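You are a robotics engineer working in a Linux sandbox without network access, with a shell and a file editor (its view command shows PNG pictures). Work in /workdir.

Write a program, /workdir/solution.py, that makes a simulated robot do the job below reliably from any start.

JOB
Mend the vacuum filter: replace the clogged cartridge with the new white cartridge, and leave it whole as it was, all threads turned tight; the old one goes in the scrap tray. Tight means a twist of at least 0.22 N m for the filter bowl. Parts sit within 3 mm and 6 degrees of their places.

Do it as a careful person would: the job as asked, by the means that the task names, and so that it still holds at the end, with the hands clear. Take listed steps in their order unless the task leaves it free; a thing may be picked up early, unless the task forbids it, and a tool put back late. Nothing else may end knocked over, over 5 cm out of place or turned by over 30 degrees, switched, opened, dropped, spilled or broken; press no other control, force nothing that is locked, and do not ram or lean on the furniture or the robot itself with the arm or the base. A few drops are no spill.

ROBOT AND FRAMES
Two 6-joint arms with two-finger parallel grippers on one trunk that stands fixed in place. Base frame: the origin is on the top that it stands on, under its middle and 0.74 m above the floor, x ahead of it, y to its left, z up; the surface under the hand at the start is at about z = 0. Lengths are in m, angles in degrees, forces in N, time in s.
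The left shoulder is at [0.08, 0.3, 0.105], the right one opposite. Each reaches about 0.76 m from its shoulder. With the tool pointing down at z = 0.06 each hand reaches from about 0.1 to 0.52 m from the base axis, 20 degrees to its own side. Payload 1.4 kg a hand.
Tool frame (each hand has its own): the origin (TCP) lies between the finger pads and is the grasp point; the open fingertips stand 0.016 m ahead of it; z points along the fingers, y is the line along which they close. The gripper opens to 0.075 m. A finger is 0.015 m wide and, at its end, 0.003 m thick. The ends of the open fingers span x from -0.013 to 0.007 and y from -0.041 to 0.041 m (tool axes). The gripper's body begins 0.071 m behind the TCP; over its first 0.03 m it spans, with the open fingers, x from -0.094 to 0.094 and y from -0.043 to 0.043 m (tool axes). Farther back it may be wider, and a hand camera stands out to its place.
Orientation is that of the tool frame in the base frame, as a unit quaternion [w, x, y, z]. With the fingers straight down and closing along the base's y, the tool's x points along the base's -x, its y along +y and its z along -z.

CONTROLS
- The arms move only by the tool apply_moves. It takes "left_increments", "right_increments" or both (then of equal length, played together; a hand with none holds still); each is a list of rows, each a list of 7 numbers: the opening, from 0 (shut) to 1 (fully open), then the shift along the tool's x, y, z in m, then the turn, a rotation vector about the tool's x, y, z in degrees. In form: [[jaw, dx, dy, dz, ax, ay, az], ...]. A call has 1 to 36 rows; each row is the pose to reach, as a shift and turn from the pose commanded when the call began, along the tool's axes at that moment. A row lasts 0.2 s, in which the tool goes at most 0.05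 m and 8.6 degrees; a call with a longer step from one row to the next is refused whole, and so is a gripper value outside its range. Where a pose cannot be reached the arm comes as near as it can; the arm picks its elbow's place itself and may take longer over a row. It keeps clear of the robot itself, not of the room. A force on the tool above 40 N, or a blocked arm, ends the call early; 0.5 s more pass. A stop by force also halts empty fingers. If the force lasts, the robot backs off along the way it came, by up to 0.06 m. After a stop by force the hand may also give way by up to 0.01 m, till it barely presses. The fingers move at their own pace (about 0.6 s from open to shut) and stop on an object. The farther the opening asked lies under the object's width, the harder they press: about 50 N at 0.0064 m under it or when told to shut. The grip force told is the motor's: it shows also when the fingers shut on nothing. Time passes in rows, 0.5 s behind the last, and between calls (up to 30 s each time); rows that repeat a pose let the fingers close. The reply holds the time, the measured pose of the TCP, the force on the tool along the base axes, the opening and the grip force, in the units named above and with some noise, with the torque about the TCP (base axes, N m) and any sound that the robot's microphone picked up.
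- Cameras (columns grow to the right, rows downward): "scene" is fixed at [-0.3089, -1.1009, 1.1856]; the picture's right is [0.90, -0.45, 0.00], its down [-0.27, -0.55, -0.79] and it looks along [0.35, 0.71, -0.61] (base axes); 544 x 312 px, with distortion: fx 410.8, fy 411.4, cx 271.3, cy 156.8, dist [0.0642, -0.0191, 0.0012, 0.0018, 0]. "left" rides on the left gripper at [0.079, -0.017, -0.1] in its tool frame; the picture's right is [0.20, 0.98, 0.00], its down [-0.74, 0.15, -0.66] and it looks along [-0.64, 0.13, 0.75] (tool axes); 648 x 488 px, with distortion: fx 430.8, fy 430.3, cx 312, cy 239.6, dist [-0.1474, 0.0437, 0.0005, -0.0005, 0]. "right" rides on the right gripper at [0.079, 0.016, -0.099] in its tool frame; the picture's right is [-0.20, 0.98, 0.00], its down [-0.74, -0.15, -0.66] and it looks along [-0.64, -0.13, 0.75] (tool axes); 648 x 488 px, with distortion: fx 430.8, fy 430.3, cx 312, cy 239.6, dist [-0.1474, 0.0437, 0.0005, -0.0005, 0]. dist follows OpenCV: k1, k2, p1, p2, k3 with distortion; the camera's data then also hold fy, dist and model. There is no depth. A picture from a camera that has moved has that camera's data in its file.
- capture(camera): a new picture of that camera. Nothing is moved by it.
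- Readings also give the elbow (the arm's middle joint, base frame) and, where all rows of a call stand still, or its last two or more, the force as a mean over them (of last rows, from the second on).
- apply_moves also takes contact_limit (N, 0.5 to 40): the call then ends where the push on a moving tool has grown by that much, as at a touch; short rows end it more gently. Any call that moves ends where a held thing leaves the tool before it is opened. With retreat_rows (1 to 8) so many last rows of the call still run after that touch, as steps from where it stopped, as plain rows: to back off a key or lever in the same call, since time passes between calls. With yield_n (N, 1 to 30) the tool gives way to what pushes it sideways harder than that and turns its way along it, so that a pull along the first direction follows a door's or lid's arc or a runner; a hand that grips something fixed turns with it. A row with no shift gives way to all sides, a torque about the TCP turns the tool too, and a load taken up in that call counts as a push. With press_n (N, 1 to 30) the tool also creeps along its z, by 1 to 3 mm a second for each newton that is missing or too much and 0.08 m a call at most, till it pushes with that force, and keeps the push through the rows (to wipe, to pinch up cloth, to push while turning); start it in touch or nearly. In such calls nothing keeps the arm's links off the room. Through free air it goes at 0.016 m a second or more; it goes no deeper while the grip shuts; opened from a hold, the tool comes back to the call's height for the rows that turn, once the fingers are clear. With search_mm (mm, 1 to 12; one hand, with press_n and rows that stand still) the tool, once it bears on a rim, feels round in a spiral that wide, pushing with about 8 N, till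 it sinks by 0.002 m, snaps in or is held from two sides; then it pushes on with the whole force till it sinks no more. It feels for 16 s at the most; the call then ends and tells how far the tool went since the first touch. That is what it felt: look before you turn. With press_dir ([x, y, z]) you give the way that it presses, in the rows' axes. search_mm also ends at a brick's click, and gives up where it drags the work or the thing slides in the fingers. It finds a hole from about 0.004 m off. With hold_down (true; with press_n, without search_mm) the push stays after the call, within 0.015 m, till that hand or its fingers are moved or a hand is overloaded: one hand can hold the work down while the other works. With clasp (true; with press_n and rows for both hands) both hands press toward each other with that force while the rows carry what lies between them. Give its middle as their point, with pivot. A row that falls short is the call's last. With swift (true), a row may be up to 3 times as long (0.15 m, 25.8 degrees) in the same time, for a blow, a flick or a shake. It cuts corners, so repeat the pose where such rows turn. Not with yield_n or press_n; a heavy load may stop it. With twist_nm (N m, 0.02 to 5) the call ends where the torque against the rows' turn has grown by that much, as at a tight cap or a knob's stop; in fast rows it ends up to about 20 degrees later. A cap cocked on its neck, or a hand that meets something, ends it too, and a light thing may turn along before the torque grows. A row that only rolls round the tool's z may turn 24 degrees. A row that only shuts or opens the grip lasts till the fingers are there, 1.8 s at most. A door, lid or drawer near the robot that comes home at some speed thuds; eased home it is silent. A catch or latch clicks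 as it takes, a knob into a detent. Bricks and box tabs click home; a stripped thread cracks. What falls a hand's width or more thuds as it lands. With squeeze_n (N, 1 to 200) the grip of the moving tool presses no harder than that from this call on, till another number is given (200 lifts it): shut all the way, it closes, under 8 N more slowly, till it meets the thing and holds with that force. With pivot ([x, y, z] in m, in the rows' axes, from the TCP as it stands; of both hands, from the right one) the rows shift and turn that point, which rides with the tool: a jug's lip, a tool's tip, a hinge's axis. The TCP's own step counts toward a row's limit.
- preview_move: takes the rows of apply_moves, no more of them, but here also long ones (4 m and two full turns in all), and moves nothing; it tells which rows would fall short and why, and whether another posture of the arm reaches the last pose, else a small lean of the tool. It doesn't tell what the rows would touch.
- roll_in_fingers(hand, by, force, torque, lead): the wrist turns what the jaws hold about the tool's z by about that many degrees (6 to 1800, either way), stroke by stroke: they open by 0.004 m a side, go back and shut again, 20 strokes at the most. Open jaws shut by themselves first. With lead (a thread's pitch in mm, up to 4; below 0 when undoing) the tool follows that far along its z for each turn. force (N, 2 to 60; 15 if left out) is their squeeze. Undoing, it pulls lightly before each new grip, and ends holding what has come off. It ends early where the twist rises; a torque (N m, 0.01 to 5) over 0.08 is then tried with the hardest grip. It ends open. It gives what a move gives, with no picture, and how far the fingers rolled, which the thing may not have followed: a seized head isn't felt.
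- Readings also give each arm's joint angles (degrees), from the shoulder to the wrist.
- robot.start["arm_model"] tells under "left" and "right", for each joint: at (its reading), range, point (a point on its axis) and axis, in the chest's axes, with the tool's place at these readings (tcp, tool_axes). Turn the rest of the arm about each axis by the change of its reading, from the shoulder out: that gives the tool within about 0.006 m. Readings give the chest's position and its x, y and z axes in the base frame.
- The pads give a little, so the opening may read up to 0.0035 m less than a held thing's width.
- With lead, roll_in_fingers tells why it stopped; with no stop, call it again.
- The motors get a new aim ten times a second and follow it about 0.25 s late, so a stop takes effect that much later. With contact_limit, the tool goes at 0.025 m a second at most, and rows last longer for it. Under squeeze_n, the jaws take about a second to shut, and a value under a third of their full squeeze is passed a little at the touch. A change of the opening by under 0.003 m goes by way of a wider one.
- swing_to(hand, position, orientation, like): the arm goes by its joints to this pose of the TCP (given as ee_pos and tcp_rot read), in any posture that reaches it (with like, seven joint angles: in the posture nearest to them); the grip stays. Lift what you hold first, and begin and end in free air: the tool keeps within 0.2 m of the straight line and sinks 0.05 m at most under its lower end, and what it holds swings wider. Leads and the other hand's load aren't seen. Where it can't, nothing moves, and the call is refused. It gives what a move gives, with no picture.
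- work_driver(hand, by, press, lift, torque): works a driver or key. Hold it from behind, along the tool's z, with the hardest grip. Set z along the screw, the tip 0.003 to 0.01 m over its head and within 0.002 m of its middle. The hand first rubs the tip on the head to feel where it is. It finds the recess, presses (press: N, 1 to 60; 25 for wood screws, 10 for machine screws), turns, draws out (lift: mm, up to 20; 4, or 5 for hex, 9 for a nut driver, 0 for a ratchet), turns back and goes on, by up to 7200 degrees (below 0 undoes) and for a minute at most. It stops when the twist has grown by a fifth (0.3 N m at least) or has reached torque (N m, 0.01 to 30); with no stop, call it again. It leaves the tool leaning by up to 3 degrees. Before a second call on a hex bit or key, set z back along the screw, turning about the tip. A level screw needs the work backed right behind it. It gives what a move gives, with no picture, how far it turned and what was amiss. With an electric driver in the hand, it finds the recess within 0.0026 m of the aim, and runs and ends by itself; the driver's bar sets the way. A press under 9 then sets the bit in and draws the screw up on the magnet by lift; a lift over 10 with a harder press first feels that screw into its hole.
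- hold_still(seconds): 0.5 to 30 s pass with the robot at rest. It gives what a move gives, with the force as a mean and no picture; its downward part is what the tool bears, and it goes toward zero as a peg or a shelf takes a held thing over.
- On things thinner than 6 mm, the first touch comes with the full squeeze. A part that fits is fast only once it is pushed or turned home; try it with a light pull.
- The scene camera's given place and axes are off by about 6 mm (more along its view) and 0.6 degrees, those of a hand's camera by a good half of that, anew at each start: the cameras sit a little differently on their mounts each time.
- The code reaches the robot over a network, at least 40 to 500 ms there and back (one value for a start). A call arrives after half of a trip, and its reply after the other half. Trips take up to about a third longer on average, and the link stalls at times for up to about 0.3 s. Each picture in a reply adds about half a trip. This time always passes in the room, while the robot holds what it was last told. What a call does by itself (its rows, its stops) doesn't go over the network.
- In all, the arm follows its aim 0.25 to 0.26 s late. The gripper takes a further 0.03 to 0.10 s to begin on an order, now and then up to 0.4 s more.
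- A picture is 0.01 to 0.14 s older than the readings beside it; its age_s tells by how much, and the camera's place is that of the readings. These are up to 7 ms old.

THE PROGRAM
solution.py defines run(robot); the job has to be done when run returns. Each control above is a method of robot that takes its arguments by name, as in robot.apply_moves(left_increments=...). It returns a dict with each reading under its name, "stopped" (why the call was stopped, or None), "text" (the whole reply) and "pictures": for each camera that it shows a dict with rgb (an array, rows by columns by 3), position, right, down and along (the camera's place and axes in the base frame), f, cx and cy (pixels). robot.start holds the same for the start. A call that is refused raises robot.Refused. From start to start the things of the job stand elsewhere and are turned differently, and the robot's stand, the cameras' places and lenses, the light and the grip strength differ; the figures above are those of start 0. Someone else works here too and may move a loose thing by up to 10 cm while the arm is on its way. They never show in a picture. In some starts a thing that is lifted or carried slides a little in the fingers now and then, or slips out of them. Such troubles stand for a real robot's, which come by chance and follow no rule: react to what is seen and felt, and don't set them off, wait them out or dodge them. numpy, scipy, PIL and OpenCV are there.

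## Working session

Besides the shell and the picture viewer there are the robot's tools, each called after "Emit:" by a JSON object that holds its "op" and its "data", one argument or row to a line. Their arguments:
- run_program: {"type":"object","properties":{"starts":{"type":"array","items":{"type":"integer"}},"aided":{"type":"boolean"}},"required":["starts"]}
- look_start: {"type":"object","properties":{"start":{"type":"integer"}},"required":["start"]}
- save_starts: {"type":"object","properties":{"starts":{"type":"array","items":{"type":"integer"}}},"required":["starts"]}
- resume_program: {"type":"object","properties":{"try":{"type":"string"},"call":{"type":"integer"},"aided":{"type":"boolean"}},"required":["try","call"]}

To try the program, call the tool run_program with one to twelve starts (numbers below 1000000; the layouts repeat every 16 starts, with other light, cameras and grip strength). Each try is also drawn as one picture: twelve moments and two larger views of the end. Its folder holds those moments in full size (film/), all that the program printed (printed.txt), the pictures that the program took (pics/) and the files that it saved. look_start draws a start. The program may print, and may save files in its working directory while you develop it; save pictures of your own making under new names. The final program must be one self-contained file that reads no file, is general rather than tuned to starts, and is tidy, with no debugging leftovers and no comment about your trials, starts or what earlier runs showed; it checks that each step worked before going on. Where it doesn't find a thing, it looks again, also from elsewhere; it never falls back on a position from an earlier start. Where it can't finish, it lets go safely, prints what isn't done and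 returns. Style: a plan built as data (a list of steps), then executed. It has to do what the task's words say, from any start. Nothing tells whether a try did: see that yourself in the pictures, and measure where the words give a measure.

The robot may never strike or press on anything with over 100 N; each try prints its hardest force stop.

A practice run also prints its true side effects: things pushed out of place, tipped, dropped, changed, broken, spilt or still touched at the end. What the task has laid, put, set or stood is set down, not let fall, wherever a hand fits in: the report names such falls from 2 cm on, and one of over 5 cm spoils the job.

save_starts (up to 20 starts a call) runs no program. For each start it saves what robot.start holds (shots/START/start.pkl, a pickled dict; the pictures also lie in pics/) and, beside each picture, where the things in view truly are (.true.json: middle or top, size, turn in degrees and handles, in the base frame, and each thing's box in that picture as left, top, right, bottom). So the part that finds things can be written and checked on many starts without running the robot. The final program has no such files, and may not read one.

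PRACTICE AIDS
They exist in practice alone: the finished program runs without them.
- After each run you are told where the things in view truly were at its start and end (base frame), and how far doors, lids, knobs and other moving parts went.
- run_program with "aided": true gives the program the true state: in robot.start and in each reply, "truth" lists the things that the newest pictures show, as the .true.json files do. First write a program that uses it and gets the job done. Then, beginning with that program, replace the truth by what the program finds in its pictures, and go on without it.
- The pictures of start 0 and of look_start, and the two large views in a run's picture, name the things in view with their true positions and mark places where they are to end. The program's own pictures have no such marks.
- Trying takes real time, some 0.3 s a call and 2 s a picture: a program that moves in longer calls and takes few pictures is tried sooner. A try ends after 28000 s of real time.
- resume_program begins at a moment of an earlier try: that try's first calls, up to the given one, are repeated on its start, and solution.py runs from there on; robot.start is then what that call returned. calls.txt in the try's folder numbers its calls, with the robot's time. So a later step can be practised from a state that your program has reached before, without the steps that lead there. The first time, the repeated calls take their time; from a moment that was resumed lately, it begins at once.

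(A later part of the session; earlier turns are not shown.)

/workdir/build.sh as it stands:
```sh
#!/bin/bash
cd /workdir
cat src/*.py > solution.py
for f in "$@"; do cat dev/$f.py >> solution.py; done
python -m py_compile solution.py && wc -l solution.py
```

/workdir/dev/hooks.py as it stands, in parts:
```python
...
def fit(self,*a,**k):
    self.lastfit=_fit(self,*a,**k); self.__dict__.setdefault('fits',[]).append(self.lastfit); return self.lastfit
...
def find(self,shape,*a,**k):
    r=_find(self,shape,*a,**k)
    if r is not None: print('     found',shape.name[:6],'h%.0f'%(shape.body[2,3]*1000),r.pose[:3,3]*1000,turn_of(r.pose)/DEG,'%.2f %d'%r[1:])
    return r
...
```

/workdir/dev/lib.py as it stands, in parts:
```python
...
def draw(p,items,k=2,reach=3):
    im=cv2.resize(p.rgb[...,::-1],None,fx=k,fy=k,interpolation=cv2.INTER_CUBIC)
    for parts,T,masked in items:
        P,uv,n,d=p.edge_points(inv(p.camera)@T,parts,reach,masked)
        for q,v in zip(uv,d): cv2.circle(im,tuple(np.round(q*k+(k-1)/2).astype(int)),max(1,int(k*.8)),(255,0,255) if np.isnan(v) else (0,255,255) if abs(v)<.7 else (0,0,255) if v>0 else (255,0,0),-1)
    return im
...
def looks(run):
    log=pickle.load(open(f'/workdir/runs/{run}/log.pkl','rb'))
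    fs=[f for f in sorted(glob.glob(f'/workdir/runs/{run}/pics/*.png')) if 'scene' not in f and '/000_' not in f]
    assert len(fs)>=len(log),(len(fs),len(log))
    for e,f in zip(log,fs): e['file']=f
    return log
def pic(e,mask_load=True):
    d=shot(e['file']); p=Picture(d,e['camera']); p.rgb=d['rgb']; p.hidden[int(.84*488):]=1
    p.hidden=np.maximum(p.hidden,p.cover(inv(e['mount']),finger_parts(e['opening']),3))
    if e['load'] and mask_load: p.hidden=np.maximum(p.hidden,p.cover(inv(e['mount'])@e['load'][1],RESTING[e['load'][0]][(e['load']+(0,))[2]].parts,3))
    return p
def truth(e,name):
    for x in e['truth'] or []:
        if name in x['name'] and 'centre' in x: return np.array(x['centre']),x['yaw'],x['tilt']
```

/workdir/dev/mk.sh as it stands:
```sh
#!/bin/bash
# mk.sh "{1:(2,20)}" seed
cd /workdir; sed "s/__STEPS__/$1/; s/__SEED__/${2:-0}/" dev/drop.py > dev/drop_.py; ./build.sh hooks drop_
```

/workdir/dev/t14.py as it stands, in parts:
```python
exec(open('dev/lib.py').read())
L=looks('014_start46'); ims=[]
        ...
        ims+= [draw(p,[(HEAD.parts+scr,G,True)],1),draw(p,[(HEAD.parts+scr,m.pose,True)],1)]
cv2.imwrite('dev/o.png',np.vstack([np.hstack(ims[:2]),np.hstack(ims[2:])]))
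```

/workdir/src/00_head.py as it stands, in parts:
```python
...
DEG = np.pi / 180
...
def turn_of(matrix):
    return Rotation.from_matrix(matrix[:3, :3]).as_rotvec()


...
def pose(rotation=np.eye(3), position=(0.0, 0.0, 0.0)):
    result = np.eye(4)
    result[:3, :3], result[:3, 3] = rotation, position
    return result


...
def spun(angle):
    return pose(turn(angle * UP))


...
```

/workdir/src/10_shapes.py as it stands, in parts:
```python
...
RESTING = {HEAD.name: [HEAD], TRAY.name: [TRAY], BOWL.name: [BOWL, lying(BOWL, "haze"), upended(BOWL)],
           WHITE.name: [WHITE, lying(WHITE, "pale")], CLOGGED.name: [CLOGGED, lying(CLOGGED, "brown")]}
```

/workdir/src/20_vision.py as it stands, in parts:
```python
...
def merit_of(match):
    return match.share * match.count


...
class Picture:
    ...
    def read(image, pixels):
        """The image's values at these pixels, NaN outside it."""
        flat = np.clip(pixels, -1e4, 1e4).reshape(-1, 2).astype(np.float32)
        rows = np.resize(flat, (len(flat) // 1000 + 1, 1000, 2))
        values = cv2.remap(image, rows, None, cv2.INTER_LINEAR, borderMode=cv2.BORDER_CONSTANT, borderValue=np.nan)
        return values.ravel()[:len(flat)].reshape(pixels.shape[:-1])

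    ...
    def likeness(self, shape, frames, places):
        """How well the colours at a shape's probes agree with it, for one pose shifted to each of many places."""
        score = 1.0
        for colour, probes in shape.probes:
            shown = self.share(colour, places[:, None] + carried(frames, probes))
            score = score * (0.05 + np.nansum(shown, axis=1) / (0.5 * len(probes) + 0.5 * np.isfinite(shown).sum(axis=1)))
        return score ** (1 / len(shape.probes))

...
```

```bash
cd /workdir && ls runs | tail -5 && for s in 1 2 3 6; do echo "== $s"; grep -v "^ " runs/018_start$s/log.txt | cut -c1-130; grep "found\|best_grasp" runs/018_start$s/log.txt | sed 's/  */ /g' | cut -c1-120 | tail -n +4; done
```

```text
017_start53
018_start1
018_start2
018_start3
018_start6
== 1
PRACTICE DROP clogged cartridge [274.7 184.6 125.5]
put the clogged cartridge in the scrap tray: the clogged cartridge has slipped out of the fingers
PRACTICE DROP white cartridge [276.   72.1  -0. ]
The filter is mended.
 found clogge h18 [201.6 188. -0.7] [ -0.6 0.1 -177.3] 1.00 51
 best_grasp left lean 0 cost 0.08 place [-38.3 180.6 25. 0. -0. 41. ]
 found scrap h0 [309.1 407.2 -0.1] [ 1. 0. 16.6] 0.99 126
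 found scrap h0 [308.9 404.4 0.5] [-0.1 0.3 16.6] 1.00 175
 found white h0 [272.6 71.2 0.7] [-0.7 0.8 0. ] 0.92 91
 best_grasp left lean 0 cost 0.00 place [-47.1 312.4 30. 0. -0. 0. ]
 found bowl h0 [169.5 -29.8 2.2] [-0.8 0.2 0. ] 0.95 125
 best_grasp left lean 0 cost 0.01 place [-71.6 347.5 36. 0. -0. 0. ]
== 2
PRACTICE DROP clogged cartridge [224.3  46.3 125. ]
put the clogged cartridge in the scrap tray: the clogged cartridge has slipped out of the fingers
PRACTICE DROP white cartridge [274.3  27.8  61.9]
fit the white cartridge: the white cartridge has slipped out of the fingers
The filter is mended.
 found clogge h18 [237.4 101.7 2. ] [-0.3 0.4 56.9] 0.77 78
 best_grasp left lean 0 cost 0.04 place [-48.2 266. 25. 0. -0. -75. ]
 found scrap h0 [257.5 361.6 -2.2] [ 1. -0.1 84.2] 1.00 145
 found scrap h0 [258.1 361. 0.3] [-0. -0.4 -5.8] 1.00 172
 found white h0 [272.7 28.4 1.8] [-1.1 0.6 0. ] 0.91 91
 best_grasp left lean 0 cost 0.00 place [-51.9 344.9 30. 0. -0. 0. ]
 found white h0 [270.3 32.3 1.8] [-0.5 0.3 0. ] 0.93 94
 best_grasp left lean 0 cost 0.00 place [-51.8 340.3 30. 0. -0. 0. ]
 found bowl h0 [171.3 -31.1 2.9] [-0.7 0.7 -0. ] 0.89 129
 best_grasp left lean 0 cost 0.02 place [-71.4 349.2 36. 0. -0. 40. ]
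== 3
PRACTICE DROP clogged cartridge [313.3 224.3 130. ]
put the clogged cartridge in the scrap tray: the clogged cartridge has slipped out of the fingers
fit the white cartridge: the white cartridge is no longer where it was
PRACTICE DROP white cartridge [312.1   5.   62.6]
fit the white cartridge: the white cartridge has slipped out of the fingers
The filter is mended.
 found white h0 [302.7 53.1 0.5] [-0.2 -0.1 0. ] 0.94 76
 found clogge h18 [344.4 309. -0. ] [-0.6 0.8 68.7] 0.80 67
 best_grasp left lean 0 cost 0.59 place [ 1.8 284.6 25. 0. -0. 66.8]
 found scrap h0 [260.9 349.5 -0.2] [-0.1 0.2 67.3] 0.76 97
 found scrap h0 [264.2 348.2 -3.3] [ 1.7 -0.4 67.6] 0.80 135
 found white h0 [309.5 54.6 1.1] [-0.8 -0. 0. ] 0.94 89
 best_grasp left lean 0 cost 0.00 place [-44.5 350. 30. 0. -0. 0. ]
 found white h0 [309.5 1.3 1.5] [-0.5 -0.2 0. ] 0.89 54
 best_grasp left lean 0 cost 0.01 place [-50.1 389.2 30. 0. -0. 0. ]
 found white h18 [341.1 -46.8 2. ] [ -0.4 -0.5 -61.9] 0.76 62
 best_grasp left lean 45 cost 0.01 place [-50.7 436.7 25. -8.7 -44.2 -11.1]
 found white h0 [171. -26. 5.8] [-0.1 0.4 0. ] 0.90 88
 best_grasp left lean 0 cost 0.00 place [-71.2 344.5 30. 0. -0. 0. ]
 found bowl h0 [210.1 89.6 2. ] [-0.6 0.2 -0. ] 0.98 132
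 best_grasp left lean 0 cost 0.01 place [-54.5 258.6 36. 0. -0. 0. ]
== 6
PRACTICE DROP clogged cartridge [237.8 326.6 124.9]
put the clogged cartridge in the scrap tray: the clogged cartridge has slipped out of the fingers
PRACTICE DROP white cartridge [426.2  12.8 128. ]
fit the white cartridge: the white cartridge has slipped out of the fingers
The filter is mended.
 found scrap h0 [265.5 336.2 0.5] [ 0.3 0.1 -11.7] 0.87 147
 found scrap h0 [265.5 336.2 0.4] [ 0.4 0.2 -11.7] 0.88 148
 found white h0 [425.5 7.4 0.8] [-0.2 -0.5 0. ] 0.96 86
 best_grasp left lean 0 cost 0.11 place [-38.7 468.2 30. 0. -0. 60. ]
 found white h18 [426.7 6.3 0.5] [ -0.8 -0.9 -67.5] 0.84 75
 best_grasp left lean 45 None
 best_grasp left lean 0 None
 best_grasp right lean 0 None
 best_grasp left lean 45 cost 0.43 place [-38.1 461.1 25. -22.1 -39.2 -29.4]
 found white h0 [331.3 67. 2.3] [ 0.1 0.3 -0. ] 0.88 88
 best_grasp left lean 0 cost 0.03 place [-40.7 357.6 30. 0. -0. 40. ]
 found bowl h0 [168.7 28.5 1.6] [-0.7 0.3 -0. ] 0.96 127
 best_grasp left lean 0 cost 0.01 place [-68.2 292.5 36. 0. -0. 0. ]
```

View /workdir/runs/018_start3/film.png

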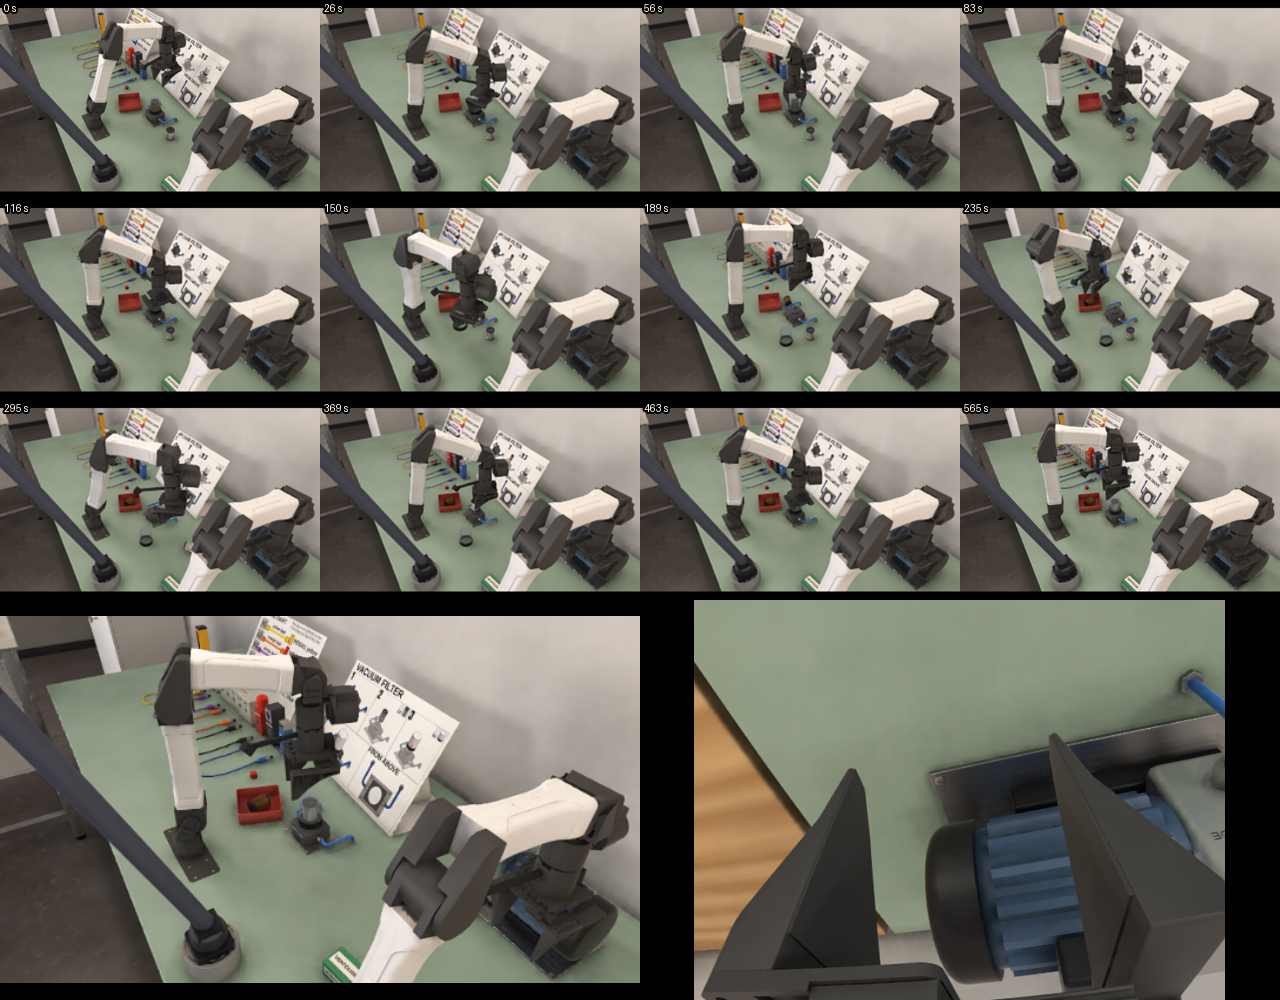

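```bash
cd /workdir && dev/mk.sh "{1:(3,30),4:(0,25)}" 0
```

```text
1271 solution.py
```

Emit:
{"op": "run_program", "data": {
  "starts": [0,5,7,12],
  "aided": true
}}

```text
start 0: the program ran to its end; ended at 393 s after 224 calls; force stops 0; side effects: none; picture: runs/019_start0/film.png
truly, at the start (base frame, m): white cartridge middle [0.2, 0.012, 0.024], turned -123.0 degrees; filter bowl middle [0.32, 0.1, 0.074], turned -90.0 degrees; clogged cartridge middle [0.32, 0.1, 0.076], turned -90.0 degrees; scrap tray top [0.263, 0.241, 0.004], turned -85.0 degrees; red cap middle [0.31, 0.395, 0.008], turned -180.0 degrees; scrap tray middle [0.263, 0.241, 0.018], turned -85.0 degrees; blue plug middle [0.37, 0.454, 0.008], turned -90.0 degrees; suction cup pack middle [0.18, -0.26, 0.018], turned -80.0 degrees; leaflet middle [0.58, 0.092, 0.133], turned -86.0 degrees; blue plug middle [0.37, 0.542, 0.008], turned -90.0 degrees; blue lead middle [0.254, 0.498, 0.003]; black plug middle [0.37, 0.59, 0.008], turned -90.0 degrees; black lead middle [0.254, 0.634, 0.003]; black plug middle [0.37, 0.678, 0.008], turned -90.0 degrees
truly, at the end (base frame, m): white cartridge middle [0.32, 0.1, 0.076], turned -47.0 degrees; filter bowl middle [0.115, 0.009, 0.027], turned -27.0 degrees; suction cup pack middle [0.18, -0.26, 0.018], turned -80.0 degrees; scrap tray middle [0.263, 0.241, 0.018], turned -85.0 degrees; leaflet middle [0.58, 0.092, 0.133], turned -86.0 degrees
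['set the bowl on its thread: the bowl is no longer where it was', 'set the bowl on its thread: the bowl is no longer where it was', 'set the bowl on its thread: the bowl is no longer where it was', 'Not done: set the bowl on its thread; screw the bowl tight']

start 5: the program ran to its end; ended at 540 s after 323 calls; force stops 0; side effects: none; picture: runs/019_start5/film.png
truly, at the start (base frame, m): white cartridge middle [0.219, 0.221, 0.024], turned 0.0 degrees; filter bowl middle [0.32, 0.15, 0.074], turned -90.0 degrees; clogged cartridge middle [0.32, 0.15, 0.076], turned -90.0 degrees; scrap tray top [0.309, 0.321, 0.004], turned -88.0 degrees; scrap tray middle [0.309, 0.321, 0.018], turned -88.0 degrees; red cap middle [0.31, 0.445, 0.008], turned -180.0 degrees; blue plug middle [0.37, 0.504, 0.008], turned -90.0 degrees; leaflet middle [0.581, 0.137, 0.133], turned -94.0 degrees; suction cup pack middle [0.18, -0.21, 0.018], turned -80.0 degrees; blue lead middle [0.254, 0.548, 0.003]; blue plug middle [0.37, 0.592, 0.008], turned -90.0 degrees; black lead middle [0.254, 0.684, 0.003]
truly, at the end (base frame, m): white cartridge middle [0.32, 0.15, 0.076], turned -18.0 degrees; filter bowl middle [0.24, -0.188, 0.027], turned 84.0 degrees; clogged cartridge middle [0.308, 0.321, 0.028], turned -51.0 degrees; scrap tray top [0.309, 0.321, 0.004], turned -88.0 degrees; suction cup pack middle [0.18, -0.21, 0.018], turned -80.0 degrees; leaflet middle [0.581, 0.137, 0.133], turned -94.0 degrees
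['set the bowl on its thread: the bowl is out of reach', 'set the bowl on its thread: the bowl is out of reach', 'set the bowl on its thread: the fingers do not get round the bowl', 'Not done: set the bowl on its thread; screw the bowl tight']

start 7: the program ran to its end; ended at 373 s after 214 calls; force stops 0; side effects: none; picture: runs/019_start7/film.png
truly, at the start (base frame, m): white cartridge middle [0.131, -0.069, 0.024], turned 1.0 degrees; filter bowl middle [0.32, 0.1, 0.074], turned -90.0 degrees; clogged cartridge middle [0.32, 0.1, 0.076], turned -90.0 degrees; scrap tray top [0.258, 0.231, 0.004], turned -116.0 degrees; red cap middle [0.31, 0.395, 0.008], turned -180.0 degrees; scrap tray middle [0.258, 0.231, 0.018], turned -116.0 degrees; blue plug middle [0.37, 0.454, 0.008], turned -90.0 degrees; suction cup pack middle [0.18, -0.26, 0.018], turned -80.0 degrees; leaflet middle [0.601, 0.132, 0.133], turned -93.0 degrees; blue plug middle [0.37, 0.542, 0.008], turned -90.0 degrees; blue lead middle [0.254, 0.498, 0.003]; black plug middle [0.37, 0.59, 0.008], turned -90.0 degrees; black lead middle [0.254, 0.634, 0.003]
truly, at the end (base frame, m): white cartridge middle [0.32, 0.1, 0.076], turned -18.0 degrees; filter bowl middle [0.32, 0.1, 0.074], turned -134.0 degrees; clogged cartridge middle [0.257, 0.232, 0.028], turned -65.0 degrees; scrap tray top [0.258, 0.231, 0.004], turned -116.0 degrees; scrap tray middle [0.258, 0.231, 0.018], turned -116.0 degrees; suction cup pack middle [0.18, -0.26, 0.018], turned -80.0 degrees; leaflet middle [0.601, 0.132, 0.133], turned -93.0 degrees; red cap middle [0.31, 0.395, 0.008], turned -180.0 degrees; blue plug middle [0.37, 0.454, 0.008], turned -90.0 degrees; blue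 lead middle [0.254, 0.498, 0.003]
['PRACTICE DROP bowl [170.5  29.4  62.2]', 'unscrew the bowl and set it aside: the bowl has slipped out of the fingers', 'The filter is mended.']

start 12: the program ran to its end; ended at 403 s after 208 calls; force stops 0; side effects: none; picture: runs/019_start12/film.png
truly, at the start (base frame, m): white cartridge middle [0.198, 0.068, 0.024], turned 115.0 degrees; filter bowl middle [0.32, 0.2, 0.074], turned -90.0 degrees; clogged cartridge middle [0.32, 0.2, 0.076], turned -90.0 degrees; scrap tray top [0.28, 0.372, 0.004], turned -116.0 degrees; scrap tray middle [0.28, 0.372, 0.018], turned -116.0 degrees; leaflet middle [0.563, 0.173, 0.133], turned -87.0 degrees; red cap middle [0.31, 0.495, 0.008], turned -180.0 degrees; blue plug middle [0.37, 0.554, 0.008], turned -90.0 degrees; suction cup pack middle [0.18, -0.16, 0.018], turned -80.0 degrees; blue lead middle [0.254, 0.598, 0.003]
truly, at the end (base frame, m): white cartridge middle [0.32, 0.2, 0.076], turned 155.0 degrees; filter bowl middle [0.189, 0.206, 0.027], turned 21.0 degrees; clogged cartridge middle [0.281, 0.372, 0.028], turned -49.0 degrees; scrap tray top [0.28, 0.372, 0.004], turned -116.0 degrees; suction cup pack middle [0.18, -0.16, 0.018], turned -80.0 degrees; leaflet middle [0.563, 0.173, 0.133], turned -87.0 degrees; scrap tray middle [0.28, 0.372, 0.018], turned -116.0 degrees; fitting pack middle [0.21, -0.675, 0.014], turned -95.0 degrees; label feeder middle [0.396, -0.735, 0.038], turned -90.0 degrees
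['set the bowl on its thread: the bowl is no longer where it was', 'PRACTICE DROP bowl [267.2 -30.2 127.6]', 'set the bowl on its thread: the bowl has slipped out of the fingers', 'Not done: set the bowl on its thread; screw the bowl tight']
```

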